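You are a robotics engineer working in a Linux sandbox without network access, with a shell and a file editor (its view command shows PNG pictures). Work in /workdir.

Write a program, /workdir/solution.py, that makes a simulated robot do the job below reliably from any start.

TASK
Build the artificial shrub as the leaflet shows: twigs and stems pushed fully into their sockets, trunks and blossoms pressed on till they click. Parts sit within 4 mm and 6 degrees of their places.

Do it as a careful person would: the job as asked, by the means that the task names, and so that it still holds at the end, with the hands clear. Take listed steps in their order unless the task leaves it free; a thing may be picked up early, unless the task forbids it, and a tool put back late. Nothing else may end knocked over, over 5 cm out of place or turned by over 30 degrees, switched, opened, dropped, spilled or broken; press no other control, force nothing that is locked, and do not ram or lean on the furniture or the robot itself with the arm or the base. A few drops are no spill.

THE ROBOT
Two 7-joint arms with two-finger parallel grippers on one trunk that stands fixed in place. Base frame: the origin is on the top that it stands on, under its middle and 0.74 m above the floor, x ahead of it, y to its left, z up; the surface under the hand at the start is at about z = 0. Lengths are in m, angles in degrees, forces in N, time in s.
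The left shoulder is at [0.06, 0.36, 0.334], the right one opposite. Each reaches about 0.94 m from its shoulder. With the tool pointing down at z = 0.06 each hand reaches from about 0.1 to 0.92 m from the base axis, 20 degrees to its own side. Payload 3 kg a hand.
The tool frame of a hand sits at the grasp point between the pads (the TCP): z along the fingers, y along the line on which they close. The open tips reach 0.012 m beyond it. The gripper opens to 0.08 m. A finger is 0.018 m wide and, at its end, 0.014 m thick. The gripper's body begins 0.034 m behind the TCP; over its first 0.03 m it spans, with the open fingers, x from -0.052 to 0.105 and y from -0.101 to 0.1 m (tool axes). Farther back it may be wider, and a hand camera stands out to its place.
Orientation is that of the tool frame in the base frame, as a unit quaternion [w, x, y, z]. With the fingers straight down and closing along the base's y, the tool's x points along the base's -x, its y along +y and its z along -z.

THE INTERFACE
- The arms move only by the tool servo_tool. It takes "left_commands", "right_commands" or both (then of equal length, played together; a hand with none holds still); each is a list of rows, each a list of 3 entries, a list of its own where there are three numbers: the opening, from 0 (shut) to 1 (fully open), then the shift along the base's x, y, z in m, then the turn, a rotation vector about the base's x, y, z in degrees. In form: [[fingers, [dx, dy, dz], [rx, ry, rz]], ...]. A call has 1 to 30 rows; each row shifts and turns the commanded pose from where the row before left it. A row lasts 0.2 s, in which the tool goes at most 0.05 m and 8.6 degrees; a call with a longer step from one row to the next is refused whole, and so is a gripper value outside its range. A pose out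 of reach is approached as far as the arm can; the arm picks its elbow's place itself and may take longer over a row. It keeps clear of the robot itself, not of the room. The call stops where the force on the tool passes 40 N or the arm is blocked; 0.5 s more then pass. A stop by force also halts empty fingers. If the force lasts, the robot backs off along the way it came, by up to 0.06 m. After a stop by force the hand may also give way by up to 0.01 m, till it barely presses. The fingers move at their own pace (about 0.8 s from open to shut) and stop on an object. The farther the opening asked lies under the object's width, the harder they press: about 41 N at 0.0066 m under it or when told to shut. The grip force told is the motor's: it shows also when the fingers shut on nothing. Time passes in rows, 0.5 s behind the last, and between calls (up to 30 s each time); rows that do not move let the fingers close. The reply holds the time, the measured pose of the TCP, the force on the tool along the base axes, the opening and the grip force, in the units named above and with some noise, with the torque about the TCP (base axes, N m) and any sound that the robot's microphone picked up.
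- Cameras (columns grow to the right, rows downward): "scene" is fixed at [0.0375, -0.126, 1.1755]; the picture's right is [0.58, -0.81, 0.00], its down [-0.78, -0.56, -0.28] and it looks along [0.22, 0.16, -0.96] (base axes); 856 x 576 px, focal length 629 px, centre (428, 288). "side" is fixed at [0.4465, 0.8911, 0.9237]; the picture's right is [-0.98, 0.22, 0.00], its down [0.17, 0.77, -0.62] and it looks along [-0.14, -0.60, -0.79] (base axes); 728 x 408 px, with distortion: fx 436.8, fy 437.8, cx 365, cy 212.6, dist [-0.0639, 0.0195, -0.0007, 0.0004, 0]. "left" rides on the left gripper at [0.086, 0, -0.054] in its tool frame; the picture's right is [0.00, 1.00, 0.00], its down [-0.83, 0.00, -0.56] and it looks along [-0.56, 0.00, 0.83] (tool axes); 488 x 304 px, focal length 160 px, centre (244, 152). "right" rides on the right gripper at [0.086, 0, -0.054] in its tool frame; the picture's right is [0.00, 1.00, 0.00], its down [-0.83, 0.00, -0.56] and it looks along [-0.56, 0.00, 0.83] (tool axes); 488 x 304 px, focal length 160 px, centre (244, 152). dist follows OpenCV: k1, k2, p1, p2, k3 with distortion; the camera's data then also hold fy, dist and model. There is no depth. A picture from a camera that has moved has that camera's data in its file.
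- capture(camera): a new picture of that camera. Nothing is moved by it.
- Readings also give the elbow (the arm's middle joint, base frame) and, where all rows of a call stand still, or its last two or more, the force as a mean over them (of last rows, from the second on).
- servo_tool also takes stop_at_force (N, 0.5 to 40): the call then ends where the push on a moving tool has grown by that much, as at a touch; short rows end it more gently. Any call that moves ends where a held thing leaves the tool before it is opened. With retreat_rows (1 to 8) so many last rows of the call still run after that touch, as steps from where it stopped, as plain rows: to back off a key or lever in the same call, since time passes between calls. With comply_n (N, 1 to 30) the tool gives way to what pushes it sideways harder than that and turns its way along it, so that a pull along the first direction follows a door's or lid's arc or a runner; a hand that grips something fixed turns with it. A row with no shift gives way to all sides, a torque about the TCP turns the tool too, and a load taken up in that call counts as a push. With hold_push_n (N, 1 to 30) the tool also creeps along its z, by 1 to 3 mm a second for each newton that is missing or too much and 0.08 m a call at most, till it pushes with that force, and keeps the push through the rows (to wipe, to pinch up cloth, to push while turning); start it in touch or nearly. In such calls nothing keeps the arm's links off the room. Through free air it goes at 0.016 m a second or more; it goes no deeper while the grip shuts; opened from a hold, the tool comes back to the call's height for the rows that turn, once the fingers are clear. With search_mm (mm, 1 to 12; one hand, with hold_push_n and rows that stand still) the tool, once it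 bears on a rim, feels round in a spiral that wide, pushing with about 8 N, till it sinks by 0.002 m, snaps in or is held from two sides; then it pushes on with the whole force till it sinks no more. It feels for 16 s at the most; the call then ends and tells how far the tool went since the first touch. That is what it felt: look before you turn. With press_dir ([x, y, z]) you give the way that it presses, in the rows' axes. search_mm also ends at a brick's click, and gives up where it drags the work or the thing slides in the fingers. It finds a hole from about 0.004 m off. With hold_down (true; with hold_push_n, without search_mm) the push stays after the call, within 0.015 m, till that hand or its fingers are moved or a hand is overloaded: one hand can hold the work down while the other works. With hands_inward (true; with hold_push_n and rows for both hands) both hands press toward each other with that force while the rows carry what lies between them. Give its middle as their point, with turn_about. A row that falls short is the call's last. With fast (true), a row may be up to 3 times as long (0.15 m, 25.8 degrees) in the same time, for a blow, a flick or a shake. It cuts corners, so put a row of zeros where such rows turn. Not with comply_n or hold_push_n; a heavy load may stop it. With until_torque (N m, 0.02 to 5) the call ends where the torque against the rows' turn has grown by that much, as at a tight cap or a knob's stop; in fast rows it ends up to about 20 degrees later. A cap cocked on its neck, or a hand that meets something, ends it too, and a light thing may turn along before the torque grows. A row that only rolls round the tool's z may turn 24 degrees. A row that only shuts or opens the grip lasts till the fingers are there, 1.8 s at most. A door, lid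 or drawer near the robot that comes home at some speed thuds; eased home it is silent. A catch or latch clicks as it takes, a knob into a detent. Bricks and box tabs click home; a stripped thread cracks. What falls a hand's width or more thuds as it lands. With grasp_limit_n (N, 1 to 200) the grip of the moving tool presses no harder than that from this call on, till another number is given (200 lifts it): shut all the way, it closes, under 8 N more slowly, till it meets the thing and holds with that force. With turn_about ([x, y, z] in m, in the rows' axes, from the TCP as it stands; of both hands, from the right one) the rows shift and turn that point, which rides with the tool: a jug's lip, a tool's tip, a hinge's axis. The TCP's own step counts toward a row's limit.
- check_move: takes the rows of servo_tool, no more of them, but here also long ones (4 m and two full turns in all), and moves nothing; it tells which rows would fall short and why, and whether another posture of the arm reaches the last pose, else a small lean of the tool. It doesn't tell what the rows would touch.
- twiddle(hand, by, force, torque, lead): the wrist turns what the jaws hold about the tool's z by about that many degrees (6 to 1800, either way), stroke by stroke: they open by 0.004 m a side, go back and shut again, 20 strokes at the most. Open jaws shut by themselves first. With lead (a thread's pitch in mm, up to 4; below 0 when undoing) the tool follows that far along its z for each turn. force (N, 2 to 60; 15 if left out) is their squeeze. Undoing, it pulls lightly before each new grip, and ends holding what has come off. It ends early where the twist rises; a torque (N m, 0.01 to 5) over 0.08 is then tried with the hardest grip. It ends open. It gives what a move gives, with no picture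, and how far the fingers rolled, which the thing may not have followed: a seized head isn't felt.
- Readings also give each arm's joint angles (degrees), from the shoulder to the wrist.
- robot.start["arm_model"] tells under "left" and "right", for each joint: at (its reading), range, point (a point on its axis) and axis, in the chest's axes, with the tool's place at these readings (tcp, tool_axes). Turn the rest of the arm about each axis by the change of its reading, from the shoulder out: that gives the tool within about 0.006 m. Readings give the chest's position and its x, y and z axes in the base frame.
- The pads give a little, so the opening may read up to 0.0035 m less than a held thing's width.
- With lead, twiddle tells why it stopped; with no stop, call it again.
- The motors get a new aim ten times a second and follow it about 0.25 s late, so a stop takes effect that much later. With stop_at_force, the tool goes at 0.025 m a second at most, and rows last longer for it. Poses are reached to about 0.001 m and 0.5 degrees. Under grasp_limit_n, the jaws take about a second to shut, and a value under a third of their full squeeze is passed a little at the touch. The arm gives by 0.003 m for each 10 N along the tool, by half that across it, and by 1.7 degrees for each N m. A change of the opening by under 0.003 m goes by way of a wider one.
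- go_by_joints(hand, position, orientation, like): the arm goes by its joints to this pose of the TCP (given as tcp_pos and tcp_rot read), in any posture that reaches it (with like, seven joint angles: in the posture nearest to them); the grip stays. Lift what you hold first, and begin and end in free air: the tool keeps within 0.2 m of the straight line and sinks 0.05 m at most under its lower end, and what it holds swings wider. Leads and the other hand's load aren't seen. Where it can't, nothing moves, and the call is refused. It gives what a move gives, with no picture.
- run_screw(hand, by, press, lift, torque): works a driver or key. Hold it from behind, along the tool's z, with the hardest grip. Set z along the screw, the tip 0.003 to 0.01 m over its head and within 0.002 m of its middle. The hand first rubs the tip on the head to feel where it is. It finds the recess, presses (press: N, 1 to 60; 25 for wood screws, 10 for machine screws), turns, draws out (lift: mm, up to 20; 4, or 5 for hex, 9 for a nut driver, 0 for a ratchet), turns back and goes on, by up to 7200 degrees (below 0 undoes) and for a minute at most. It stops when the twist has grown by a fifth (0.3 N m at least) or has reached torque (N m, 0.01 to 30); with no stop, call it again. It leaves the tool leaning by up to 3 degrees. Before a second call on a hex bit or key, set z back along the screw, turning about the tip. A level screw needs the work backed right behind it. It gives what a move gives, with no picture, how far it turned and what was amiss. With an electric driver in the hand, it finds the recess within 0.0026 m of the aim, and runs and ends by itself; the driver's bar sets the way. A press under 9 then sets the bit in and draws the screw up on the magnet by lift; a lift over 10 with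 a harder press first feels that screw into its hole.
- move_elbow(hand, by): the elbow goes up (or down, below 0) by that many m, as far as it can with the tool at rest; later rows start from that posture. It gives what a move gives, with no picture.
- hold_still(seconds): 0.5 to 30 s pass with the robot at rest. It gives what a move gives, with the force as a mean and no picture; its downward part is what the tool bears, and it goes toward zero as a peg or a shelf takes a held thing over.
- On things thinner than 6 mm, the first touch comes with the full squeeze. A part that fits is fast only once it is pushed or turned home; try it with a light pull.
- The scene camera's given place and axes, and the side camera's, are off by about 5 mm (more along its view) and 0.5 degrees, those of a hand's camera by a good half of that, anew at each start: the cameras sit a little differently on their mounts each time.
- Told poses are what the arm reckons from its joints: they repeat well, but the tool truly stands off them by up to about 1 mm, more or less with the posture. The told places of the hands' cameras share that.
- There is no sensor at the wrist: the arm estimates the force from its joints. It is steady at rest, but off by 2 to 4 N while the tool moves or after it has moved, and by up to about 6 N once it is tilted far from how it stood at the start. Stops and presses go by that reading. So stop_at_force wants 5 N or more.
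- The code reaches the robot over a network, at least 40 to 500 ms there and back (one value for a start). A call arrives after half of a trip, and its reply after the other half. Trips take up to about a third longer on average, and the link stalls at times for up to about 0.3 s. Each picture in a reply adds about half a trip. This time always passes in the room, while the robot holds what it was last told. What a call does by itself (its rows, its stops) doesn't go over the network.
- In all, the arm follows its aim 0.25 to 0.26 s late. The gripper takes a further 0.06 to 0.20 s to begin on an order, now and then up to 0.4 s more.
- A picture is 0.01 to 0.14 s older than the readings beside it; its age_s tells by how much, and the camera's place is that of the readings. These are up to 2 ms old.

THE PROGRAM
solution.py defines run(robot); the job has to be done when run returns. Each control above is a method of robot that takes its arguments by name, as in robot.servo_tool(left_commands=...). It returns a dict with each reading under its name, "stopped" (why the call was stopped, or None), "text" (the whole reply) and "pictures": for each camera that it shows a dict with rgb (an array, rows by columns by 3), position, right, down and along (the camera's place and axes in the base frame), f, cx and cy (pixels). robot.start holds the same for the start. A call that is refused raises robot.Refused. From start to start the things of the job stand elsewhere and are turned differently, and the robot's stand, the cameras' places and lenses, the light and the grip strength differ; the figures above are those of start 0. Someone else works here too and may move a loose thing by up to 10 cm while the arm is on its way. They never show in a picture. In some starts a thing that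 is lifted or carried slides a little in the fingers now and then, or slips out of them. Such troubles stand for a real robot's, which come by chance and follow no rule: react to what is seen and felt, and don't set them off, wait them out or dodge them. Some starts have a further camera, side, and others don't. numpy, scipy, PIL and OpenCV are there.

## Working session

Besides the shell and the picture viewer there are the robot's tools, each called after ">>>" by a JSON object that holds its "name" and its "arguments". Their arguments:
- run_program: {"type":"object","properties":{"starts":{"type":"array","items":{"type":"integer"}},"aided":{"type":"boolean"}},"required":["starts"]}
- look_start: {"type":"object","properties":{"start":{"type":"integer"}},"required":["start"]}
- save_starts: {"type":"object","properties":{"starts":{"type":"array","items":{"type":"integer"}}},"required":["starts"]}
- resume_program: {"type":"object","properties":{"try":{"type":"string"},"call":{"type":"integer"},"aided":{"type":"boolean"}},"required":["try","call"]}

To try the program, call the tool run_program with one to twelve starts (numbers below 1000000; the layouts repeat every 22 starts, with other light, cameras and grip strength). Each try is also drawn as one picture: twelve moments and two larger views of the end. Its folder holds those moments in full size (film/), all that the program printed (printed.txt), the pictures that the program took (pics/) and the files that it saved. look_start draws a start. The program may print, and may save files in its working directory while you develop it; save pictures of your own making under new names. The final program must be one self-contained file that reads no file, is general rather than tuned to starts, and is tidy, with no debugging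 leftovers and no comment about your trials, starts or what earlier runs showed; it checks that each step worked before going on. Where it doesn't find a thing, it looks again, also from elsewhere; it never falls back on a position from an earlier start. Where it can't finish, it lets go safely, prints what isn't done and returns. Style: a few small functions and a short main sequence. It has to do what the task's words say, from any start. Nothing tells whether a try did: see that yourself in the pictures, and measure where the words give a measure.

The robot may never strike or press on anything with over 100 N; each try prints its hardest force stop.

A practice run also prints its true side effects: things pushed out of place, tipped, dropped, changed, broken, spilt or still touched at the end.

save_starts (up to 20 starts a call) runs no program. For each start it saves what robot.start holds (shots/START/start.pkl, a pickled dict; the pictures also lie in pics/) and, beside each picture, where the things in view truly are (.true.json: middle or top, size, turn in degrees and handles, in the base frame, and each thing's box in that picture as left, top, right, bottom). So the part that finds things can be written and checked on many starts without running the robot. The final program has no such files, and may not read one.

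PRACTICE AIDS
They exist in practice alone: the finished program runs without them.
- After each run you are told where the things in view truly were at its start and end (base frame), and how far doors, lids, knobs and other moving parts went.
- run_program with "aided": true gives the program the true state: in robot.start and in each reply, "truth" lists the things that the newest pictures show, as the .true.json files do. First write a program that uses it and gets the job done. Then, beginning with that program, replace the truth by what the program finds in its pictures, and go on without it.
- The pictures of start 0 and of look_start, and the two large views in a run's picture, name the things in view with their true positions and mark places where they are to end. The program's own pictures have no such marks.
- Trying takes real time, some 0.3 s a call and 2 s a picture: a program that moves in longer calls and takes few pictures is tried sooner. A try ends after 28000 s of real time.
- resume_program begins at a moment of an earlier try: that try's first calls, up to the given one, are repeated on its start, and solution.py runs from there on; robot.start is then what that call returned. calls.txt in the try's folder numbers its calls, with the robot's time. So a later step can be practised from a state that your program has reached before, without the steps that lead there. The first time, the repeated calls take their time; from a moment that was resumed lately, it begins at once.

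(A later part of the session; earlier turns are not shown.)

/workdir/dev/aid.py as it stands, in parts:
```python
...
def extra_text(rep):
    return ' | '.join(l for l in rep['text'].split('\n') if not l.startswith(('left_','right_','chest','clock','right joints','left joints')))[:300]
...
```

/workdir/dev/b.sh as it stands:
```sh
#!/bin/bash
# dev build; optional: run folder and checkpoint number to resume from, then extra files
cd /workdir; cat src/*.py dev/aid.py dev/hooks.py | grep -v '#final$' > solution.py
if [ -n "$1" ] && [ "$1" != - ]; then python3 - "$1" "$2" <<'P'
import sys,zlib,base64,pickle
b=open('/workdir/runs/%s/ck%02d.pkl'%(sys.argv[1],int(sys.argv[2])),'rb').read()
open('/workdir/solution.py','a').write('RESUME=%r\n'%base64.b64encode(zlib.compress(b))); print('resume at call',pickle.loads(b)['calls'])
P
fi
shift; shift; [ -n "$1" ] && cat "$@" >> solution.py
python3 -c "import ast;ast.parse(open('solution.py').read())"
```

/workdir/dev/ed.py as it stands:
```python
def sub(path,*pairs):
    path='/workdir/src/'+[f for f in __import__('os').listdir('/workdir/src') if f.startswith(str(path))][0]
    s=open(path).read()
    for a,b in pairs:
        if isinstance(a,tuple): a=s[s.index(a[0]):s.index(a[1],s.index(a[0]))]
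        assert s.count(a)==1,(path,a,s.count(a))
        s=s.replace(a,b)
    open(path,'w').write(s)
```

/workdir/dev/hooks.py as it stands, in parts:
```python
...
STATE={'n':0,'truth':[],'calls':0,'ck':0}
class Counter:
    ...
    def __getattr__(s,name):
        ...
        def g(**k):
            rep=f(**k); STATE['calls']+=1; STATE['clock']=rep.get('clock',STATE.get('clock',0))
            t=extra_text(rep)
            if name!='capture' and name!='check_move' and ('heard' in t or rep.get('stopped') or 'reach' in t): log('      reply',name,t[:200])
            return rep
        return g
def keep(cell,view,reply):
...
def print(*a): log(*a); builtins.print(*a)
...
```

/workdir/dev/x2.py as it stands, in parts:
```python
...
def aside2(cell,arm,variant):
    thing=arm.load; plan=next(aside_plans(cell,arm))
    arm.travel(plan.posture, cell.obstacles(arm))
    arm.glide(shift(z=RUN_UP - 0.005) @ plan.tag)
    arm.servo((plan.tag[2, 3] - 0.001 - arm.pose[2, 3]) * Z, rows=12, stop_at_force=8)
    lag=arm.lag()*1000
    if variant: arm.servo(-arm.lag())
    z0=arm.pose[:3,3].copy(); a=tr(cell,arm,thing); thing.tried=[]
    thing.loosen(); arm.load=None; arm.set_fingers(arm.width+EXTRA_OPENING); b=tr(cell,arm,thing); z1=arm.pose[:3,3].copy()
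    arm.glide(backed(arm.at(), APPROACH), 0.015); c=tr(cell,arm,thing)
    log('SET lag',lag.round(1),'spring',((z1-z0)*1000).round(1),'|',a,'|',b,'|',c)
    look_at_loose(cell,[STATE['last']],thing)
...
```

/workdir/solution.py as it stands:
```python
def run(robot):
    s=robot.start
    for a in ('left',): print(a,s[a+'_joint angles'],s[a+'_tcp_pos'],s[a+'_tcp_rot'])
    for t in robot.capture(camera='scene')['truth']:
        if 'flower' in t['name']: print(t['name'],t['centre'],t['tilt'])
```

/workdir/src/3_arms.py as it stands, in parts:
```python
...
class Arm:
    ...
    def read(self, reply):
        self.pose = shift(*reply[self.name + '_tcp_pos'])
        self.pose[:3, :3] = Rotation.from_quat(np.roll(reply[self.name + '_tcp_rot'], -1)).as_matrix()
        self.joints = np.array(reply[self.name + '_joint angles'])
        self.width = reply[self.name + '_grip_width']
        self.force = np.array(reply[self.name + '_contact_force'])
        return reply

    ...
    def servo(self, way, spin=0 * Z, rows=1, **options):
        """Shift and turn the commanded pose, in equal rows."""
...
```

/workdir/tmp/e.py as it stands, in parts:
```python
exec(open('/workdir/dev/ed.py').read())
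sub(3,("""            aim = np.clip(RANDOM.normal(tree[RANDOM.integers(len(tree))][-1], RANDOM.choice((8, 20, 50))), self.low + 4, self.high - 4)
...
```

```bash
cd /workdir && cp -r src old/src_h && python3 - <<'E'
exec(open('/workdir/dev/ed.py').read())
sub(8,("""rows=12, stop_at_force=8)
""","""rows=12, stop_at_force=8)
    arm.servo(-arm.lag())
"""))
s=open('dev/hooks.py').read()
s=s.replace("""            t=extra_text(rep)
""","""            t=extra_text(rep)
            if name!='capture' and 'left_joint angles' in rep:
                with open('moves.txt','a') as fo: builtins.print(STATE['calls'],name,k.get('hand') or [x for x in k if 'commands' in x][:1],rep['left_joint angles'],rep['right_joint angles'],rep['left_tcp_pos'],rep['right_tcp_pos'],rep['left_grip_width'],rep['right_grip_width'],file=fo)
""")
open('dev/hooks.py','w').write(s)
E
bash dev/b.sh - - && wc solution.py
```

```text
 1765 11132 94123 solution.py
```

>>> {"name": "run_program", "arguments": {"starts": [65,94,95,86,88,91,96,82,83,84,103,87]}}

```text
start 65: the program ran to its end; ended at 842 s after 623 calls; force stops 0; side effects: none; picture: runs/057_start65/film.png
truly, at the start (base frame, m): green moss ring middle [0.342, -0.351, 0.008], turned -89.0 degrees; leafy twig middle [0.536, 0.495, 0.076], turned -38.0 degrees; leafy twig middle [0.278, 0.441, 0.076], turned 42.0 degrees; leafy twig middle [0.482, 0.275, 0.086], turned -27.0 degrees; leafy twig middle [0.511, 0.188, 0.086], turned -27.0 degrees; flower stem middle [0.5, 0.036, 0.045], turned 145.0 degrees; flower stem middle [0.298, -0.167, 0.045], turned 69.0 degrees; flower stem middle [0.331, -0.45, 0.045], turned -73.0 degrees; long lower trunk middle [0.216, 0.243, 0.053], turned -96.0 degrees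; short upper trunk middle [0.141, 0.097, 0.04], turned -150.0 degrees; pink camellia blossom middle [0.188, 0.0, 0.015], turned 154.0 degrees; pink camellia blossom middle [0.278, -0.068, 0.015], turned -43.0 degrees; pink camellia blossom middle [0.057, -0.205, 0.015], turned 143.0 degrees; leaflet middle [0.553, -0.306, 0.133], turned -91.0 degrees; stem block middle [0.36, -0.19, 0.013], turned -90.0 degrees; twig block middle [0.468, 0.319, 0.013], turned -72.0 degrees
truly, at the end (base frame, m): green moss ring middle [0.321, 0.05, 0.074], turned -116.0 degrees; leafy twig middle [0.32, 0.136, 0.136], turned -65.0 degrees; leafy twig middle [0.397, 0.05, 0.179], turned -131.0 degrees; leafy twig middle [0.243, 0.05, 0.179], turned -49.0 degrees; leafy twig middle [0.319, -0.036, 0.136], turned -33.0 degrees; flower stem middle [0.32, 0.099, 0.214], turned 36.0 degrees; flower stem middle [0.32, 0.001, 0.214], turned 73.0 degrees; flower stem middle [0.32, 0.05, 0.253], turned 30.0 degrees; long lower trunk middle [0.32, 0.05, 0.111], turned -90.0 degrees; short upper trunk middle [0.32, 0.05, 0.188], turned -90.0 degrees; pink camellia blossom middle [0.32, 0.05, 0.303], turned 104.0 degrees; pink camellia blossom middle [0.321, 0.138, 0.246], turned -6.0 degrees; pink camellia blossom middle [0.32, -0.038, 0.246], turned -165.0 degrees
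Setback: the right arm was stopped.
The shrub is built.

start 94: the program ran to its end; ended at 991 s after 566 calls; force stops 0; side effects: none; picture: runs/057_start94/film.png
truly, at the start (base frame, m): green moss ring middle [0.119, -0.598, 0.008], turned -28.0 degrees; leafy twig middle [0.38, 0.307, 0.076], turned -42.0 degrees; leafy twig middle [0.462, 0.18, 0.086], turned -29.0 degrees; leafy twig middle [0.488, 0.092, 0.086], turned -29.0 degrees; leafy twig middle [0.513, 0.003, 0.086], turned -29.0 degrees; flower stem middle [0.43, -0.345, 0.045], turned 88.0 degrees; flower stem middle [0.378, -0.515, 0.017], turned 137.0 degrees; flower stem middle [0.242, -0.551, 0.045], turned 20.0 degrees; long lower trunk middle [0.232, 0.259, 0.053], turned -177.0 degrees; short upper trunk middle [0.167, 0.057, 0.04], turned -93.0 degrees; pink camellia blossom middle [0.166, -0.178, 0.015], turned -169.0 degrees; pink camellia blossom middle [0.438, -0.232, 0.015], turned -150.0 degrees; pink camellia blossom middle [0.218, -0.299, 0.015], turned -178.0 degrees; weighted white planter middle [0.32, -0.15, 0.04], turned -90.0 degrees; twig block middle [0.475, 0.136, 0.013], turned -74.0 degrees; leaflet middle [0.604, -0.439, 0.133], turned -87.0 degrees
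truly, at the end (base frame, m): green moss ring middle [0.32, -0.15, 0.074], turned 90.0 degrees; leafy twig middle [0.397, -0.15, 0.179], turned -90.0 degrees; leafy twig middle [0.32, -0.064, 0.136], turned -5.0 degrees; leafy twig middle [0.243, -0.15, 0.179], turned 111.0 degrees; leafy twig middle [0.321, -0.236, 0.136], turned -147.0 degrees; flower stem middle [0.32, -0.199, 0.214], turned 73.0 degrees; flower stem middle [0.32, -0.15, 0.253], turned 120.0 degrees; flower stem middle [0.319, -0.101, 0.214], turned -136.0 degrees; long lower trunk middle [0.32, -0.15, 0.111], turned -90.0 degrees; short upper trunk middle [0.32, -0.15, 0.188], turned -90.0 degrees; pink camellia blossom middle [0.319, -0.062, 0.246], turned -71.0 degrees; pink camellia blossom middle [0.32, -0.15, 0.303], turned -153.0 degrees; pink camellia blossom middle [0.32, -0.238, 0.246], turned -66.0 degrees
The shrub is built.

start 95: the program ran to its end; ended at 869 s after 603 calls; force stops 0; side effects: none; picture: runs/057_start95/film.png
truly, at the start (base frame, m): green moss ring middle [0.443, -0.117, 0.008], turned 105.0 degrees; leafy twig middle [0.536, 0.578, 0.076], turned -173.0 degrees; leafy twig middle [0.357, 0.456, 0.086], turned -52.0 degrees; leafy twig middle [0.459, 0.092, 0.076], turned 161.0 degrees; leafy twig middle [0.119, 0.139, 0.076], turned -28.0 degrees; flower stem middle [0.255, -0.119, 0.045], turned 156.0 degrees; flower stem middle [0.447, -0.02, 0.045], turned 104.0 degrees; flower stem middle [0.39, -0.303, 0.045], turned 100.0 degrees; long lower trunk middle [0.115, 0.491, 0.033], turned -40.0 degrees; short upper trunk middle [0.444, 0.203, 0.04], turned -66.0 degrees; pink camellia blossom middle [0.16, -0.254, 0.015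], turned 45.0 degrees; pink camellia blossom middle [0.458, -0.214, 0.015], turned -90.0 degrees; pink camellia blossom middle [0.16, 0.036, 0.015], turned 98.0 degrees; leaflet middle [0.619, -0.202, 0.133], turned -92.0 degrees; twig block middle [0.351, 0.411, 0.013], turned -97.0 degrees; trunk block middle [0.234, 0.398, 0.015], turned -100.0 degrees
truly, at the end (base frame, m): green moss ring middle [0.319, 0.15, 0.074], turned 91.0 degrees; leafy twig middle [0.319, 0.236, 0.136], turned 177.0 degrees; leafy twig middle [0.397, 0.151, 0.179], turned 19.0 degrees; leafy twig middle [0.242, 0.15, 0.179], turned -161.0 degrees; leafy twig middle [0.321, 0.064, 0.136], turned -163.0 degrees; flower stem middle [0.32, 0.199, 0.214], turned -29.0 degrees; flower stem middle [0.32, 0.101, 0.214], turned 43.0 degrees; flower stem middle [0.32, 0.15, 0.253], turned 151.0 degrees; long lower trunk middle [0.32, 0.15, 0.111], turned -90.0 degrees; short upper trunk middle [0.32, 0.15, 0.188], turned -90.0 degrees; pink camellia blossom middle [0.32, 0.15, 0.303], turned 84.0 degrees; pink camellia blossom middle [0.32, 0.238, 0.246], turned 98.0 degrees; pink camellia blossom middle [0.32, 0.062, 0.246], turned -22.0 degrees
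The shrub is built.

start 86: the program ran to its end; ended at 1693 s after 1281 calls; force stops 5, the hardest at 47 N; side effects: none; picture: runs/057_start86/film.png
truly, at the start (base frame, m): green moss ring middle [0.142, -0.578, 0.008], turned -39.0 degrees; leafy twig middle [0.345, 0.287, 0.076], turned 62.0 degrees; leafy twig middle [0.597, 0.161, 0.076], turned -141.0 degrees; leafy twig middle [0.407, 0.034, 0.076], turned -9.0 degrees; leafy twig middle [0.14, -0.094, 0.076], turned -100.0 degrees; flower stem middle [0.336, -0.367, 0.045], turned -175.0 degrees; flower stem middle [0.108, -0.215, 0.045], turned 164.0 degrees; flower stem middle [0.392, -0.458, 0.032], turned 149.0 degrees; long lower trunk middle [0.111, 0.187, 0.022], turned -112.0 degrees; short upper trunk middle [0.308, 0.11, 0.04], turned 66.0 degrees; pink camellia blossom middle [0.206, -0.253, 0.015], turned -11.0 degrees; pink camellia blossom middle [0.281, -0.453, 0.015], turned -123.0 degrees; pink camellia blossom middle [0.356, -0.602, 0.015], turned 5.0 degrees; leaflet middle [0.578, -0.363, 0.133], turned -90.0 degrees; stem block middle [0.4, -0.385, 0.013], turned -73.0 degrees; weighted white planter middle [0.32, -0.15, 0.04], turned -90.0 degrees
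truly, at the end (base frame, m): green moss ring middle [0.32, -0.15, 0.074], turned 66.0 degrees; leafy twig middle [0.321, -0.064, 0.136], turned 32.0 degrees; leafy twig middle [0.243, -0.149, 0.179], turned 68.0 degrees; leafy twig middle [0.32, -0.236, 0.136], turned -148.0 degrees; leafy twig middle [0.398, -0.151, 0.179], turned -112.0 degrees; flower stem middle [0.32, -0.15, 0.253], turned -106.0 degrees; flower stem middle [0.51, 0.121, 0.017], turned 124.0 degrees; flower stem middle [0.321, -0.199, 0.214], turned -7.0 degrees; long lower trunk middle [0.32, -0.15, 0.111], turned 89.0 degrees; short upper trunk middle [0.32, -0.15, 0.188], turned 90.0 degrees; pink camellia blossom middle [0.321, -0.238, 0.246], turned 14.0 degrees; pink camellia blossom middle [0.556, 0.136, 0.033], turned 88.0 degrees; pink camellia blossom middle [0.331, -0.74, 0.018], turned -39.0 degrees; twig block middle [0.37, 0.12, 0.013], turned -90.0 degrees; trunk block middle [0.214, 0.09, 0.015], turned -84.0 degrees; weighted white planter middle [0.32, -0.15, 0.04], turned -91.0 degrees
Setback: the blossom is not in the fingers as it was.
Setback: the blossom is not where it was.
Setback: the blossom does not go home.
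Setback: the blossom is not where it was.
Setback: the left arm was stopped.
Setback: the right arm was stopped.
Setback: the stem is not where it was.
Setback: the left arm fell short.
Setback: the stem is not where it was.
Setback: the left arm was stopped.
Setback: the stem is not where it was.
Setback: the right arm was stopped.
Setback: the stem is not where it was.
Setback: the right arm was stopped.
Setback: the stem is not where it was.
Setback: the left arm was stopped.
The hands stay where they are: the stem is not where it was.
Not put on: stem, blossom, blossom.

start 88: the program ran to its end; ended at 810 s after 617 calls; force stops 0; side effects: none; picture: runs/057_start88/film.png
truly, at the start (base frame, m): green moss ring middle [0.166, -0.014, 0.008], turned -78.0 degrees; leafy twig middle [0.276, 0.627, 0.076], turned 117.0 degrees; leafy twig middle [0.509, 0.479, 0.076], turned -49.0 degrees; leafy twig middle [0.174, 0.222, 0.076], turned -148.0 degrees; leafy twig middle [0.522, 0.302, 0.076], turned -122.0 degrees; flower stem middle [0.459, 0.13, 0.045], turned -5.0 degrees; flower stem middle [0.43, -0.064, 0.045], turned -137.0 degrees; flower stem middle [0.182, -0.15, 0.045], turned -169.0 degrees; long lower trunk middle [0.18, 0.461, 0.053], turned -130.0 degrees; short upper trunk middle [0.155, 0.08, 0.04], turned 21.0 degrees; pink camellia blossom middle [0.275, -0.002, 0.015], turned -133.0 degrees; pink camellia blossom middle [0.299, -0.199, 0.015], turned 135.0 degrees; pink camellia blossom middle [0.046, -0.23, 0.015], turned 132.0 degrees; leaflet middle [0.615, -0.193, 0.133], turned -88.0 degrees; twig block middle [0.37, 0.42, 0.013], turned -90.0 degrees; weighted white planter middle [0.32, 0.15, 0.04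], turned -90.0 degrees
truly, at the end (base frame, m): green moss ring middle [0.32, 0.15, 0.074], turned -118.0 degrees; leafy twig middle [0.397, 0.15, 0.179], turned 19.0 degrees; leafy twig middle [0.32, 0.236, 0.136], turned -65.0 degrees; leafy twig middle [0.243, 0.15, 0.179], turned 50.0 degrees; leafy twig middle [0.321, 0.064, 0.136], turned 176.0 degrees; flower stem middle [0.32, 0.199, 0.214], turned 32.0 degrees; flower stem middle [0.32, 0.101, 0.214], turned 180.0 degrees; flower stem middle [0.32, 0.15, 0.253], turned -104.0 degrees; long lower trunk middle [0.32, 0.15, 0.111], turned 91.0 degrees; short upper trunk middle [0.32, 0.15, 0.188], turned -90.0 degrees; pink camellia blossom middle [0.32, 0.15, 0.303], turned -128.0 degrees; pink camellia blossom middle [0.32, 0.238, 0.246], turned -50.0 degrees; pink camellia blossom middle [0.32, 0.062, 0.246], turned 47.0 degrees
The shrub is built.

start 91: the program ran to its end; ended at 1214 s after 809 calls; force stops 0; side effects: none; picture: runs/057_start91/film.png
truly, at the start (base frame, m): green moss ring middle [0.275, -0.426, 0.008], turned 79.0 degrees; leafy twig middle [0.377, 0.462, 0.076], turned -50.0 degrees; leafy twig middle [0.352, 0.246, 0.086], turned -51.0 degrees; leafy twig middle [0.462, 0.122, 0.076], turned -90.0 degrees; leafy twig middle [0.144, 0.024, 0.076], turned 60.0 degrees; flower stem middle [0.267, -0.255, 0.045], turned 129.0 degrees; flower stem middle [0.073, -0.206, 0.045], turned -151.0 degrees; flower stem middle [0.368, -0.452, 0.045], turned 173.0 degrees; long lower trunk middle [0.073, 0.218, 0.053], turned -115.0 degrees; short upper trunk middle [0.44, -0.012, 0.04], turned 26.0 degrees; pink camellia blossom middle [0.464,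 -0.127, 0.015], turned -38.0 degrees; pink camellia blossom middle [0.175, -0.142, 0.015], turned 171.0 degrees; pink camellia blossom middle [0.197, -0.532, 0.015], turned 74.0 degrees; leaflet middle [0.599, -0.411, 0.133], turned -98.0 degrees; weighted white planter middle [0.32, -0.05, 0.04], turned -90.0 degrees; stem block middle [0.386, -0.32, 0.013], turned -104.0 degrees
truly, at the end (base frame, m): green moss ring middle [0.319, -0.05, 0.074], turned 156.0 degrees; leafy twig middle [0.243, -0.049, 0.179], turned -131.0 degrees; leafy twig middle [0.32, 0.036, 0.136], turned 5.0 degrees; leafy twig middle [0.32, -0.136, 0.136], turned -115.0 degrees; leafy twig middle [0.397, -0.051, 0.179], turned 49.0 degrees; flower stem middle [0.32, -0.001, 0.214], turned -173.0 degrees; flower stem middle [0.32, -0.099, 0.214], turned -157.0 degrees; flower stem middle [0.32, -0.05, 0.253], turned -91.0 degrees; long lower trunk middle [0.32, -0.05, 0.111], turned 90.0 degrees; short upper trunk middle [0.32, -0.05, 0.188], turned -90.0 degrees; pink camellia blossom middle [0.32, -0.138, 0.246], turned -11.0 degrees; pink camellia blossom middle [0.32, -0.05, 0.303], turned 176.0 degrees; pink camellia blossom middle [0.319, 0.038, 0.246], turned -18.0 degrees
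Setback: the lower does not go home.
The shrub is built.

start 96: the program ran to its end; ended at 848 s after 662 calls; force stops 0; side effects: none; picture: runs/057_start96/film.png
truly, at the start (base frame, m): green moss ring middle [0.215, -0.073, 0.008], turned 131.0 degrees; leafy twig middle [0.219, 0.634, 0.076], turned -56.0 degrees; leafy twig middle [0.555, 0.515, 0.076], turned -59.0 degrees; leafy twig middle [0.458, 0.092, 0.076], turned 172.0 degrees; leafy twig middle [0.386, 0.338, 0.076], turned 11.0 degrees; flower stem middle [0.298, 0.021, 0.045], turned 81.0 degrees; flower stem middle [0.361, -0.334, 0.045], turned -148.0 degrees; flower stem middle [0.416, -0.044, 0.045], turned -4.0 degrees; long lower trunk middle [0.129, 0.491, 0.053], turned 152.0 degrees; short upper trunk middle [0.152, 0.074, 0.04], turned -121.0 degrees; pink camellia blossom middle [0.173, 0.179, 0.015], turned -56.0 degrees; pink camellia blossom middle [0.136, -0.251, 0.015], turned -134.0 degrees; pink camellia blossom middle [0.179, -0.173, 0.015], turned -85.0 degrees; leaflet middle [0.604, -0.195, 0.133], turned -89.0 degrees; stem block middle [0.328, -0.082, 0.013], turned -96.0 degrees; weighted white planter middle [0.32, 0.15, 0.04], turned -90.0 degrees
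truly, at the end (base frame, m): green moss ring middle [0.32, 0.15, 0.074], turned -168.0 degrees; leafy twig middle [0.32, 0.064, 0.136], turned 33.0 degrees; leafy twig middle [0.321, 0.236, 0.136], turned -115.0 degrees; leafy twig middle [0.243, 0.151, 0.179], turned -162.0 degrees; leafy twig middle [0.397, 0.149, 0.179], turned 49.0 degrees; flower stem middle [0.32, 0.199, 0.214], turned 107.0 degrees; flower stem middle [0.32, 0.15, 0.253], turned -91.0 degrees; flower stem middle [0.32, 0.101, 0.214], turned -23.0 degrees; long lower trunk middle [0.32, 0.15, 0.111], turned 90.0 degrees; short upper trunk middle [0.32, 0.15, 0.188], turned -91.0 degrees; pink camellia blossom middle [0.321, 0.238, 0.246], turned -62.0 degrees; pink camellia blossom middle [0.32, 0.15, 0.303], turned -117.0 degrees; pink camellia blossom middle [0.32, 0.062, 0.246], turned -45.0 degrees
Setback: the left arm fell short.
The shrub is built.

start 82: the program ran to its end; ended at 923 s after 659 calls; force stops 0; side effects: none; picture: runs/057_start82/film.png
truly, at the start (base frame, m): green moss ring middle [0.198, -0.107, 0.008], turned 94.0 degrees; leafy twig middle [0.367, 0.294, 0.086], turned -47.0 degrees; leafy twig middle [0.364, 0.202, 0.086], turned -47.0 degrees; leafy twig middle [0.36, 0.11, 0.086], turned -47.0 degrees; flower stem middle [0.197, -0.505, 0.045], turned -4.0 degrees; flower stem middle [0.367, -0.273, 0.055], turned -40.0 degrees; flower stem middle [0.304, -0.518, 0.045], turned -135.0 degrees; long lower trunk middle [0.152, 0.117, 0.053], turned 114.0 degrees; short upper trunk middle [0.463, 0.178, 0.04], turned -78.0 degrees; pink camellia blossom middle [0.27, -0.195, 0.015], turned -82.0 degrees; pink camellia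 blossom middle [0.177, -0.42, 0.015], turned -49.0 degrees; pink camellia blossom middle [0.076, -0.214, 0.015], turned -110.0 degrees; leaflet middle [0.563, -0.433, 0.133], turned -95.0 degrees; leaflet middle [0.896, 0.3, 0.133], turned 90.0 degrees; stem block middle [0.367, -0.273, 0.013], turned -85.0 degrees; twig block middle [0.365, 0.248, 0.013], turned -92.0 degrees
truly, at the end (base frame, m): green moss ring middle [0.319, -0.051, 0.074], turned 105.0 degrees; leafy twig middle [0.243, -0.05, 0.179], turned -131.0 degrees; leafy twig middle [0.397, -0.05, 0.179], turned -90.0 degrees; leafy twig middle [0.32, 0.036, 0.137], turned 2.0 degrees; leafy twig middle [0.32, -0.136, 0.136], turned -115.0 degrees; flower stem middle [0.32, -0.05, 0.253], turned 105.0 degrees; flower stem middle [0.32, -0.001, 0.214], turned 7.0 degrees; flower stem middle [0.32, -0.099, 0.214], turned -73.0 degrees; long lower trunk middle [0.32, -0.05, 0.111], turned 90.0 degrees; short upper trunk middle [0.32, -0.05, 0.188], turned -90.0 degrees; pink camellia blossom middle [0.321, -0.138, 0.246], turned -56.0 degrees; pink camellia blossom middle [0.32, -0.05, 0.303], turned -41.0 degrees; pink camellia blossom middle [0.319, 0.038, 0.246], turned -149.0 degrees
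The shrub is built.

start 83: the program ran to its end; ended at 1023 s after 622 calls; force stops 0; side effects: none; picture: runs/057_start83/film.png
truly, at the start (base frame, m): green moss ring middle [0.139, -0.087, 0.008], turned 62.0 degrees; leafy twig middle [0.376, 0.613, 0.076], turned 3.0 degrees; leafy twig middle [0.584, 0.461, 0.076], turned -141.0 degrees; leafy twig middle [0.486, 0.339, 0.086], turned -64.0 degrees; leafy twig middle [0.457, 0.251, 0.086], turned -64.0 degrees; flower stem middle [0.178, 0.039, 0.045], turned 178.0 degrees; flower stem middle [0.412, -0.095, 0.045], turned -111.0 degrees; flower stem middle [0.411, -0.267, 0.045], turned 113.0 degrees; long lower trunk middle [0.14, 0.144, 0.053], turned 146.0 degrees; short upper trunk middle [0.21, 0.538, 0.04], turned -139.0 degrees; pink camellia blossom middle [0.275, -0.013, 0.015], turned -107.0 degrees; pink camellia blossom middle [0.287, -0.359, 0.015], turned 117.0 degrees; pink camellia blossom middle [0.066, -0.226, 0.015], turned 46.0 degrees; leaflet middle [0.585, -0.192, 0.133], turned -88.0 degrees; twig block middle [0.501, 0.382, 0.013], turned -109.0 degrees; stem block middle [0.356, -0.075, 0.013], turned -90.0 degrees
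truly, at the end (base frame, m): green moss ring middle [0.32, 0.15, 0.074], turned 87.0 degrees; leafy twig middle [0.321, 0.236, 0.136], turned -66.0 degrees; leafy twig middle [0.319, 0.064, 0.136], turned 164.0 degrees; leafy twig middle [0.397, 0.15, 0.179], turned -83.0 degrees; leafy twig middle [0.243, 0.15, 0.179], turned 161.0 degrees; flower stem middle [0.32, 0.15, 0.253], turned 150.0 degrees; flower stem middle [0.32, 0.199, 0.214], turned -106.0 degrees; flower stem middle [0.321, 0.101, 0.214], turned 138.0 degrees; long lower trunk middle [0.32, 0.15, 0.111], turned 90.0 degrees; short upper trunk middle [0.32, 0.15, 0.188], turned 91.0 degrees; pink camellia blossom middle [0.322, 0.062, 0.246], turned 136.0 degrees; pink camellia blossom middle [0.32, 0.238, 0.246], turned -9.0 degrees; pink camellia blossom middle [0.32, 0.15, 0.303], turned -169.0 degrees
Setback: the blossom is not where it was.
The shrub is built.

start 84: the program ran to its end; ended at 888 s after 639 calls; force stops 0; side effects: none; picture: runs/057_start84/film.png
truly, at the start (base frame, m): green moss ring middle [0.213, -0.274, 0.008], turned 94.0 degrees; leafy twig middle [0.258, 0.522, 0.076], turned 138.0 degrees; leafy twig middle [0.43, 0.38, 0.086], turned -47.0 degrees; leafy twig middle [0.428, 0.288, 0.086], turned -47.0 degrees; leafy twig middle [0.457, 0.051, 0.076], turned 94.0 degrees; flower stem middle [0.156, 0.039, 0.045], turned -37.0 degrees; flower stem middle [0.237, -0.12, 0.045], turned 44.0 degrees; flower stem middle [0.378, -0.374, 0.045], turned -59.0 degrees; long lower trunk middle [0.115, 0.2, 0.053], turned 46.0 degrees; short upper trunk middle [0.258, 0.223, 0.04], turned 56.0 degrees; pink camellia blossom middle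 [0.439, -0.125, 0.015], turned 108.0 degrees; pink camellia blossom middle [0.088, -0.222, 0.015], turned -83.0 degrees; pink camellia blossom middle [0.241, -0.36, 0.015], turned 162.0 degrees; leaflet middle [0.619, -0.263, 0.133], turned -92.0 degrees; twig block middle [0.429, 0.334, 0.013], turned -92.0 degrees; weighted white planter middle [0.32, 0.05, 0.04], turned -90.0 degrees
truly, at the end (base frame, m): green moss ring middle [0.321, 0.049, 0.074], turned 37.0 degrees; leafy twig middle [0.397, 0.05, 0.179], turned -97.0 degrees; leafy twig middle [0.32, -0.036, 0.136], turned 5.0 degrees; leafy twig middle [0.243, 0.05, 0.179], turned 131.0 degrees; leafy twig middle [0.321, 0.136, 0.136], turned 114.0 degrees; flower stem middle [0.32, 0.05, 0.253], turned 12.0 degrees; flower stem middle [0.319, 0.001, 0.214], turned 42.0 degrees; flower stem middle [0.321, 0.099, 0.214], turned 156.0 degrees; long lower trunk middle [0.32, 0.05, 0.111], turned 90.0 degrees; short upper trunk middle [0.32, 0.05, 0.188], turned -91.0 degrees; pink camellia blossom middle [0.321, 0.138, 0.246], turned -35.0 degrees; pink camellia blossom middle [0.319, -0.038, 0.246], turned -22.0 degrees; pink camellia blossom middle [0.32, 0.05, 0.303], turned -161.0 degrees
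The shrub is built.

start 103: the program ran to its end; ended at 912 s after 607 calls; force stops 0; side effects: none; picture: runs/057_start103/film.png
truly, at the start (base frame, m): green moss ring middle [0.276, -0.51, 0.008], turned -68.0 degrees; leafy twig middle [0.385, 0.253, 0.086], turned -45.0 degrees; leafy twig middle [0.385, 0.161, 0.086], turned -45.0 degrees; leafy twig middle [0.385, 0.069, 0.086], turned -45.0 degrees; leafy twig middle [0.447, -0.186, 0.076], turned -1.0 degrees; flower stem middle [0.36, -0.302, 0.055], turned -45.0 degrees; flower stem middle [0.444, -0.426, 0.045], turned 58.0 degrees; flower stem middle [0.251, -0.376, 0.045], turned 107.0 degrees; long lower trunk middle [0.164, -0.044, 0.053], turned 98.0 degrees; short upper trunk middle [0.273, 0.275, 0.04], turned -113.0 degrees; pink camellia blossom middle [0.18, -0.476, 0.015], turned 128.0 degrees; pink camellia blossom middle [0.206, -0.162, 0.015], turned -154.0 degrees; pink camellia blossom middle [0.184, -0.271, 0.015], turned -16.0 degrees; leaflet middle [0.61, -0.504, 0.133], turned -89.0 degrees; weighted white planter middle [0.32, -0.15, 0.04], turned -90.0 degrees; stem block middle [0.36, -0.39, 0.013], turned -90.0 degrees
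truly, at the end (base frame, m): green moss ring middle [0.319, -0.15, 0.074], turned -13.0 degrees; leafy twig middle [0.397, -0.151, 0.179], turned -92.0 degrees; leafy twig middle [0.32, -0.064, 0.136], turned -16.0 degrees; leafy twig middle [0.243, -0.149, 0.179], turned -112.0 degrees; leafy twig middle [0.32, -0.236, 0.136], turned -148.0 degrees; flower stem middle [0.32, -0.101, 0.214], turned 32.0 degrees; flower stem middle [0.32, -0.199, 0.214], turned 72.0 degrees; flower stem middle [0.32, -0.15, 0.253], turned 165.0 degrees; long lower trunk middle [0.32, -0.15, 0.111], turned 90.0 degrees; short upper trunk middle [0.32, -0.15, 0.188], turned -90.0 degrees; pink camellia blossom middle [0.32, -0.15, 0.303], turned -130.0 degrees; pink camellia blossom middle [0.319, -0.238, 0.246], turned 141.0 degrees; pink camellia blossom middle [0.32, -0.062, 0.246], turned -9.0 degrees
The shrub is built.

start 87: the program ran to its end; ended at 1030 s after 597 calls; force stops 0; side effects: none; picture: runs/057_start87/film.png
truly, at the start (base frame, m): green moss ring middle [0.342, -0.351, 0.008], turned -89.0 degrees; leafy twig middle [0.536, 0.495, 0.076], turned -38.0 degrees; leafy twig middle [0.278, 0.441, 0.076], turned 42.0 degrees; leafy twig middle [0.482, 0.275, 0.086], turned -27.0 degrees; leafy twig middle [0.511, 0.188, 0.086], turned -27.0 degrees; flower stem middle [0.5, 0.036, 0.045], turned 145.0 degrees; flower stem middle [0.298, -0.167, 0.045], turned 69.0 degrees; flower stem middle [0.331, -0.45, 0.045], turned -73.0 degrees; long lower trunk middle [0.216, 0.243, 0.053], turned -96.0 degrees; short upper trunk middle [0.141, 0.097, 0.04], turned -150.0 degrees; pink camellia blossom middle [0.188, 0.0, 0.015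], turned 154.0 degrees; pink camellia blossom middle [0.278, -0.068, 0.015], turned -43.0 degrees; pink camellia blossom middle [0.057, -0.205, 0.015], turned 143.0 degrees; leaflet middle [0.553, -0.306, 0.133], turned -91.0 degrees; stem block middle [0.36, -0.19, 0.013], turned -90.0 degrees; twig block middle [0.468, 0.319, 0.013], turned -72.0 degrees
truly, at the end (base frame, m): green moss ring middle [0.32, 0.051, 0.074], turned -114.0 degrees; leafy twig middle [0.32, 0.136, 0.136], turned -65.0 degrees; leafy twig middle [0.397, 0.05, 0.179], turned -131.0 degrees; leafy twig middle [0.243, 0.05, 0.179], turned 97.0 degrees; leafy twig middle [0.32, -0.036, 0.136], turned -65.0 degrees; flower stem middle [0.32, 0.099, 0.214], turned 34.0 degrees; flower stem middle [0.32, 0.001, 0.214], turned 72.0 degrees; flower stem middle [0.32, 0.05, 0.253], turned 30.0 degrees; long lower trunk middle [0.32, 0.05, 0.111], turned -90.0 degrees; short upper trunk middle [0.32, 0.05, 0.188], turned -90.0 degrees; pink camellia blossom middle [0.32, -0.038, 0.246], turned 57.0 degrees; pink camellia blossom middle [0.321, 0.138, 0.246], turned -92.0 degrees; pink camellia blossom middle [0.32, 0.05, 0.303], turned -61.0 degrees
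The shrub is built.
```

```bash
cd /workdir/runs/057_start86 && ls | grep -v '^v\|^ck\|^sv' ; grep -n 'Setback\|PICK\|ASIDE\|reply\|SURVEY\|CHECKPOINT' log.txt | cut -c1-190 | sed -n '1,200p' | awk 'NR>38'
```

```text
calls.txt
film
film.png
log.txt
moves.txt
pics
printed.txt
solution.py
337: 670 #512 PICK blossom [ 0.538 -0.031 -0.   ] right tilt -15 h 19 cost 0.4 [ 0.  -0.8  0.6]
354: 713 #539       reply servo_tool heard: snap
359: 716 #542 CHECKPOINT 13 call 542
360: 716 #542 PICK blossom [ 0.281 -0.454 -0.   ] right tilt -15 h 19 cost 1.2 [0.  0.8 0.6]
397: 759 #585       reply servo_tool heard: snap
526: 855 #700 Setback: the blossom does not go home.
527: 856 #701 ASIDE blossom [[0.462, -0.366, 0.808], [0.502, -0.023, 0.007]] 12
528: 866 #706       reply servo_tool stopped in row 12 (right hand): the force on the tool changed by as much as was asked; the commanded pose now lies on the row's line, as far along as the
530: 870 #710 Setback: the blossom is not where it was.
531: 921 #754 SURVEY 3 16 views
564: 921 #754 CHECKPOINT 14 call 754
565: 921 #754 PICK stem [0.438 0.063 0.027] right tilt -90 h 32 cost -0.2 None
573: 957 #769 PICK stem [0.42 0.   0.42] left tilt 0 h 81 cost -0.1 None
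576: 966 #776       reply servo_tool stops so far: 1, the hardest at 45 N | stopped in row 2 (right hand): the force on the tool passed its limit at 45 N (the readings are from after the sto
577: 966 #776 Setback: the left arm was stopped.
578: 971 #779 ASIDE stem [[0.497, 0.868, -0.003], [0.524, 0.092, 0.032]] 12
580:1029 #825 SURVEY 4 16 views
610:1029 #825 CHECKPOINT 15 call 825
611:1029 #825 PICK stem [0.514 0.085 0.028] left tilt -90 h 32 cost -0.2 None
619:1061 #842 PICK stem [0.42 0.   0.42] right tilt 0 h 81 cost -0.1 None
622:1070 #849       reply servo_tool stops so far: 2, the hardest at 47 N | stopped in row 2 (right hand): the force on the tool passed its limit at 47 N (the readings are from after the sto
623:1070 #849 Setback: the right arm was stopped.
624:1075 #852 ASIDE stem [[0.498, -0.867, -0.002], [0.495, -0.003, 0.03]] 12
626:1087 #861 Setback: the stem is not where it was.
627:1137 #902 SURVEY 5 16 views
657:1137 #902 CHECKPOINT 16 call 902
658:1137 #902 PICK stem [0.488 0.006 0.027] right tilt -90 h 32 cost -0.2 None
666:1169 #918 PICK stem [ 0.42 -0.    0.42] left tilt 0 h 81 cost -0.2 None
670:1178 #925 Setback: the left arm fell short.
671:1183 #929 ASIDE stem [[-0.556, 0.331, -0.762], [0.53, 0.048, 0.069]] 12
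672:1191 #933       reply servo_tool stops so far: 2, the hardest at 47 N | stopped in row 10 (right hand): the force on the tool changed by as much as was asked; the commanded pose now lies
674:1194 #937 Setback: the stem is not where it was.
675:1243 #975 SURVEY 6 16 views
707:1243 #975 CHECKPOINT 17 call 975
708:1243 #975 PICK stem [ 0.529 -0.025  0.028] right tilt -105 h 31 cost -0.3 None
716:1264 #988 PICK stem [ 0.42 -0.    0.42] left tilt 0 h 81 cost -0.3 None
719:1274 #995       reply servo_tool stops so far: 3, the hardest at 47 N | stopped in row 2 (left hand): the force on the tool passed its limit at 46 N (the readings are from after the stop
720:1274 #995 Setback: the left arm was stopped.
721:1281 #999 ASIDE stem [[-0.001, 0.963, -0.27], [0.57, -0.061, 0.047]] 12
723:1292 #1007 Setback: the stem is not where it was.
724:1343 #1048 SURVEY 7 16 views
756:1343 #1048 CHECKPOINT 18 call 1048
757:1343 #1048 PICK stem [ 0.565 -0.075  0.002] left tilt -75 h 33 cost 0.2 None
765:1382 #1067 PICK stem [ 0.42 -0.    0.42] right tilt -15 h 81 cost -0.0 None
768:1392 #1074       reply servo_tool stops so far: 4, the hardest at 47 N | stopped in row 2 (right hand): the force on the tool passed its limit at 47 N (the readings are from after the st
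769:1392 #1074 Setback: the right arm was stopped.
770:1397 #1077 ASIDE stem [[0.839, -0.48, 0.255], [0.483, 0.165, 0.009]] 12
772:1408 #1085 Setback: the stem is not where it was.
773:1455 #1125 SURVEY 8 16 views
807:1455 #1125 CHECKPOINT 19 call 1125
808:1455 #1125 PICK stem [0.476 0.17  0.004] right tilt -90 h 32 cost 0.2 None
814:1488 #1138       reply go_by_joints heard: thud | stops so far: 4, the hardest at 47 N | stopped (right hand): the held thing left the tool; the commanded pose is now the measured one
815:1488 #1138 Setback: the right arm was stopped.
816:1537 #1178 SURVEY 9 16 views
849:1537 #1178 CHECKPOINT 20 call 1178
850:1537 #1178 PICK blossom [0.442 0.161 0.025] left tilt 60 h 19 cost 1.3 None
856:1573 #1193 ASIDE blossom [[0.741, -0.444, 0.504], [0.495, -0.021, 0.011]] 12
857:1580 #1197       reply servo_tool stops so far: 4, the hardest at 47 N | stopped in row 11 (left hand): the force on the tool changed by as much as was asked; the commanded pose now lies
859:1583 #1201 PICK stem [0.363 0.162 0.038] left tilt 45 h 81 cost 0.8 None
861:1590 #1206 Setback: the stem is not where it was.
862:1636 #1245 SURVEY 10 16 views
894:1636 #1245 CHECKPOINT 21 call 1245
895:1636 #1245 PICK stem [0.429 0.024 0.028] right tilt -90 h 32 cost -0.2 None
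903:1663 #1260 PICK stem [ 0.42 -0.    0.42] left tilt 0 h 81 cost -0.1 None
906:1672 #1267       reply servo_tool stops so far: 5, the hardest at 47 N | stopped in row 2 (right hand): the force on the tool passed its limit at 44 N (the readings are from after the st
907:1672 #1267 Setback: the left arm was stopped.
908:1679 #1271 ASIDE stem [[0.866, 0.5, -0.011], [0.482, 0.104, 0.032]] 12
909:1686 #1275       reply servo_tool stops so far: 5, the hardest at 47 N | stopped in row 12 (right hand): the held thing left the tool; the commanded pose is now the measured one
```

View /workdir/runs/057_start86/film.png

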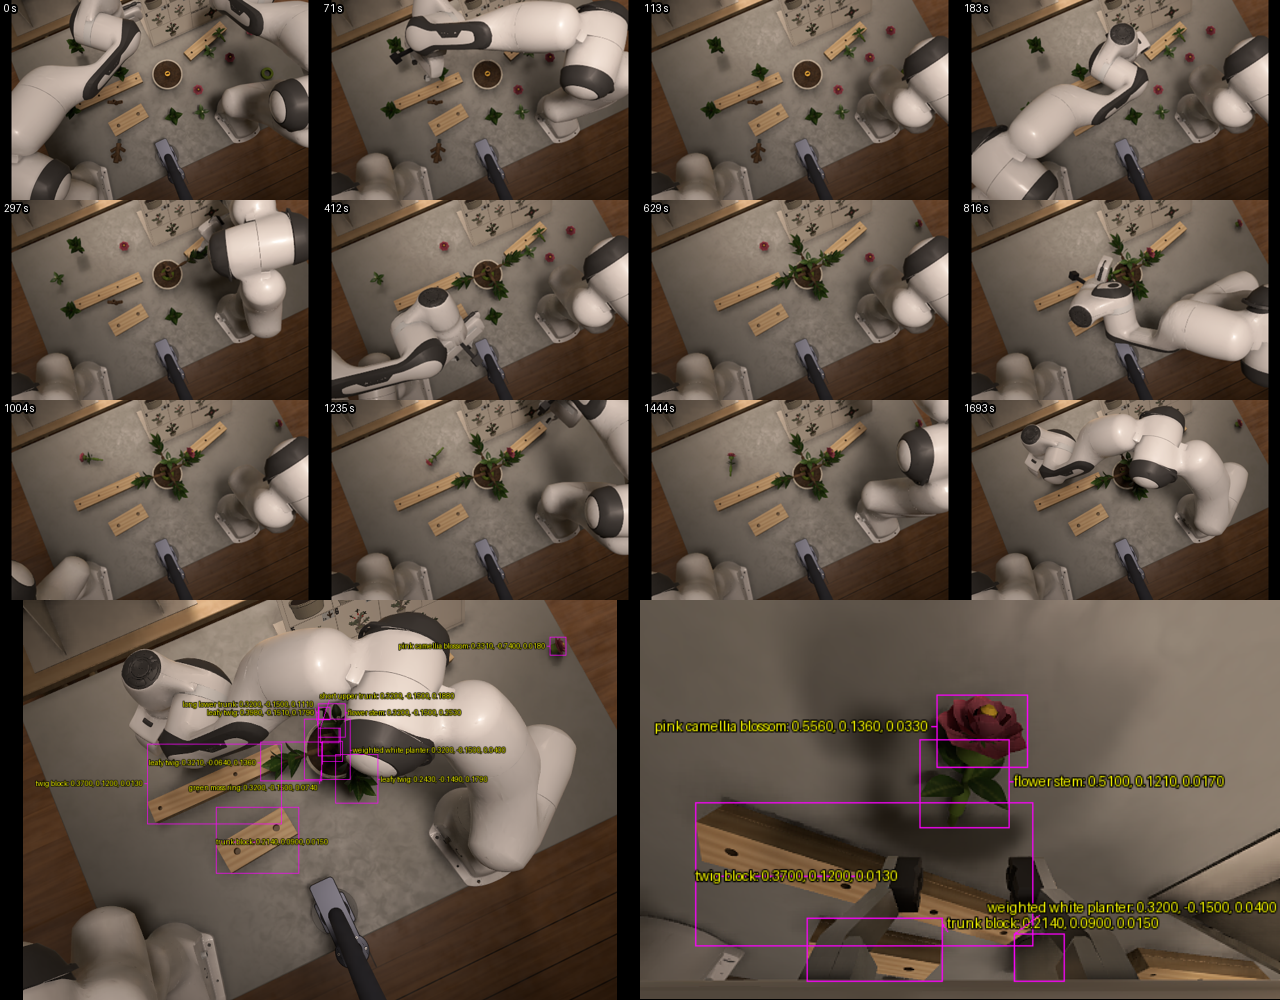

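```bash
cd /workdir/runs/057_start86 && sed -n '270,300p;337,430p' log.txt | cut -c1-170
```

```text
 554 #416   ended at 0.2 F 5.1 False
 556 #419     settle stem [0.66]
 556 #419   seated 0.66 [ 0.  -0.1  0.5 -2.2  1.1 -2.8]
 556 #419 CHECKPOINT 10 call 419
 556 #419 PICK stem [ 0.336 -0.368  0.   ] right tilt -15 h 81 cost 0.3 [ 0. -0.  1.]
 563 #424     settle stem [0.74]
 566 #427     settle stem [0.79]
 567 #428   width 0.0095 F [-0.6  1.1  1.5]
 569 #431     settle stem [0.72]
 569 #431   in hand [ 0.7  0.2 -0.7 -0.2 -0.2  0.1]
 573 #434     settle stem [0.25 0.11 0.09 0.06 0.15 0.07 0.16 0.13 0.16 0.22 0.13 0.25 0.26 0.2  0.15 0.67]
 573 #434   in hand [ 0.7  0.4 -0.4 -6.3 -0.1 22.3]
 573 #434     settle planter [0.59]
 573 #434   measured 0.60 [ 0.2  0.7 51.1] tilt 0.3 grip [-0. -0. -0. -0.  0.  0.]
 575 #436   measured 0.60 [ 0.   0.9 32.2] tilt 0.3 grip [-0.   0.  -0.   0.   0.3  0.1]
 576 #438   measured 0.59 [-0.1  0.6 24.1] tilt 0.1 grip [-0.   0.  -0.   0.1  0.4  0.1]
 579 #440     push to 19.1 F 0.7 lag -0.1
 580 #441     push to 17.2 F 2.2 lag 0.0
 580 #442     push to 15.1 F 2.0 lag -0.1
 582 #443     push to 2.6 F 0.8 lag -0.4
 583 #444     push to 1.3 F 1.5 lag -0.2
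 583 #445     push to 0.8 F 5.2 lag 0.8
 583 #445   ended at 0.8 F 5.2 False
 586 #448     settle stem [0.61]
 586 #448   seated 0.61 [ 0.1  0.1 -0.1 -0.   0.1  0.4]
 586 #448 CHECKPOINT 11 call 448
 586 #448 PICK blossom [ 0.357 -0.603 -0.   ] right tilt -15 h 19 cost 0.2 [ 0.  -0.8  0.6]
 597 #453     settle blossom [0.49 0.48 0.49 0.5  0.49]
 600 #456     settle blossom [0.42 0.41 0.42 0.43 0.44]
 602 #457   width 0.044 F [0.4 1.5 0.9]
 604 #460     settle blossom [0.01 0.   0.   0.   0.   0.   0.   0.   0.   0.   0.   0.   0.   0.   0.   0.01 0.   0.  ]
 670 #512 PICK blossom [ 0.538 -0.031 -0.   ] right tilt -15 h 19 cost 0.4 [ 0.  -0.8  0.6]
 690 #516     settle blossom [0.47 0.49 0.48 0.47 0.49]
 692 #519     settle blossom [0.38 0.38 0.39 0.36 0.4 ]
 694 #520   width 0.044 F [0.7 0.5 1.6]
 696 #523     settle blossom [0.46 0.48 0.48 0.46 0.48]
 696 #523   in hand [ 0.8  0.3 -0.8 -1.3 -1.5  1.8]
 704 #528     settle blossom [0.43 0.43 0.44 0.45 0.43]
 704 #528   in hand [-0.5 -0.1  1.7 -4.6 -0.5 -4.1]
 704 #528     settle planter [0.64]
 704 #528   measured 0.57 [ 0.3 -1.3 37.4] tilt 6.3 grip [-0.  -0.   0.  -0.1  0.  -0.3]
 706 #530   measured 0.57 [ 0.1 -0.1 20.8] tilt 0.2 grip [ 0.1 -0.   0.1 -0.1 -0.2 -0.6]
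 707 #532   measured 0.58 [ 0.1  0.4 13. ] tilt 0.2 grip [ 0.1 -0.   0.1 -0.1 -0.3 -0.6]
 709 #534     push to 7.8 F 0.4 lag -0.1
 710 #535     push to 6.3 F 0.8 lag 0.3
 711 #536     push to 3.7 F 0.7 lag -0.3
 712 #537     push to 2.8 F 0.5 lag -0.2
 712 #538     push to 1.6 F 0.9 lag 0.2
 713 #539       reply servo_tool heard: snap
 713 #539     push to -0.1 F 0.7 lag 0.1
 713 #539   ended at -0.1 F 0.7 True
 716 #542     settle blossom [0.46 0.44 0.43 0.46 0.46]
 716 #542   seated 0.46 [ 0.   0.4  0.4 -1.  -0.1  3.8]
 716 #542 CHECKPOINT 13 call 542
 716 #542 PICK blossom [ 0.281 -0.454 -0.   ] right tilt -15 h 19 cost 1.2 [0.  0.8 0.6]
 722 #546     settle blossom [0.47 0.48 0.48 0.47 0.45]
 725 #549     settle blossom [0.43 0.43 0.43 0.45 0.41]
 727 #550   width 0.0445 F [0.4 1.5 0.8]
 729 #553     settle blossom [0.45 0.48 0.47 0.48 0.48]
 729 #553   in hand [-1.7  0.3  0.1 -2.  -3.   0.5]
 736 #557     settle blossom [0.44 0.47 0.48 0.45 0.46]
 736 #557   in hand [ 0.7 -0.   1.8 -3.5 -0.8  1.6]
 736 #557     settle planter [0.64]
 736 #557   measured 0.59 [ 1.2  0.9 37.6] tilt 3.7 grip [-0.   0.   0.  -0.  -0.   0.1]
 737 #559   measured 0.59 [ 0.4  0.3 20.8] tilt 0.7 grip [-0.   0.1  0.1 -0.5  0.6 -0.2]
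 738 #561   measured 0.61 [ 0.4 -0.2 13.6] tilt 0.0 grip [-0.   0.1  0.1 -0.7  0.7 -0.3]
 741 #563     push to 8.2 F 0.3 lag 0.1
 741 #564     push to 6.8 F 1.9 lag 0.8
 742 #565     push to 6.4 F 7.2 lag 2.3
 742 #565   ended at 6.4 F 7.2 False
 743 #567     settle blossom [0.49 0.5  0.49 0.48 0.46]
 743 #567   in hand [-0.1  0.1  0.2 -1.3  0.8 -0.2]
 743 #567   measured 0.61 [ 0.6  0.1 14.1] tilt 0.5 grip [ 0.   0.   0.1 -0.3  0.5 -0. ]
 746 #569     push to 7.9 F -0.7 lag -0.1
 746 #570     push to 7.0 F 1.8 lag 1.0
 747 #571     push to 6.7 F 6.3 lag 2.7
 747 #571   ended at 6.7 F 8.2 False
 748 #573     settle blossom [0.47 0.48 0.48 0.51 0.47]
 748 #573   in hand [-0.4  0.1  0.3 -1.5  0.6  0.7]
 748 #573   measured 0.60 [ 1.3 -0.  14.3] tilt 0.3 grip [ 0.   0.1  0.1 -0.3  0.5 -0.2]
 750 #575     push to 8.5 F -0.3 lag 0.5
 751 #576     push to 6.1 F -1.1 lag 0.0
 752 #577     push to 4.5 F 0.1 lag 0.4
 753 #578     push to 2.6 F 1.1 lag -0.4
 754 #579     push to 1.2 F 0.9 lag -0.3
 754 #580     push to 0.2 F 1.0 lag 0.2
 755 #581     push to -1.4 F 2.1 lag 0.0
 756 #582     push to -1.8 F 3.7 lag 1.1
 757 #583     push to -2.0 F 6.5 lag 2.4
 758 #584     push to -2.2 F 8.6 lag 3.7
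 758 #584   ended at -2.2 F 11.1 False
 759 #585       reply servo_tool heard: snap
 759 #586     settle blossom [0.45 0.47 0.46 0.48 0.46]
 759 #586   in hand [-0.1  0.2  0.4 -2.3  0.5  1. ]
 759 #586   measured 0.50 [ 0.9  1.6 14.2] tilt 2.0 grip [ 0.1  0.1  0.2 -0.5  0.2 -0.4]
 761 #588     push to 8.8 F -0.4 lag 0.8
 762 #589     push to 6.7 F -0.2 lag 0.7
 763 #590     push to 4.0 F -0.7 lag -0.1
 764 #591     push to 3.3 F -0.1 lag 0.3
 764 #592     push to 1.9 F -0.3 lag 0.3
 765 #593     push to 0.2 F -0.5 lag 0.1
 766 #594     push to -0.9 F -0.4 lag 0.5
 767 #595     push to -1.4 F 1.8 lag 1.5
 767 #596     push to -2.0 F 3.9 lag 2.4
 768 #597     push to -2.1 F 6.5 lag 3.7
 768 #597   ended at -2.1 F 11.2 False
 770 #599     settle blossom [0.46 0.46 0.45 0.43 0.47]
 770 #599   in hand [ 0.5  0.   0.6 -3.6 -1.7 -0.6]
 770 #599   measured 0.49 [ 2.   0.4 14.2] tilt 4.4 grip [-0.   0.   0.  -0.1  0.1 -0.1]
 772 #601     push to 9.0 F -0.1 lag 1.0
 773 #602     push to 6.3 F -0.0 lag 0.3
 774 #603     push to 4.2 F 0.1 lag 0.2
 774 #604     push to 3.8 F 0.5 lag 0.8
 775 #605     push to 1.6 F 0.1 lag 0.1
 776 #606     push to 0.2 F -0.5 lag 0.2
 777 #607     push to -0.9 F -1.0 lag 0.5
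 777 #608     push to -1.4 F 0.6 lag 1.5
 778 #609     push to -1.6 F 2.9 lag 2.9
 778 #609   ended at -1.6 F 8.7 False
 780 #611     settle blossom [0.41 0.45 0.42 0.42 0.43]
 780 #611   in hand [ 0.7 -0.4 -0.1  0.3 -2.8  3.9]
 780 #611   measured 0.49 [ 1.   0.9 13.8] tilt 4.8 grip [ 0.  -0.  -0.   0.1 -0.2  0.3]
 782 #613     push to 8.7 F 0.8 lag 0.7
 783 #614     push to 6.4 F 0.1 lag 0.4
 784 #615     push to 3.6 F -0.2 lag -0.3
```

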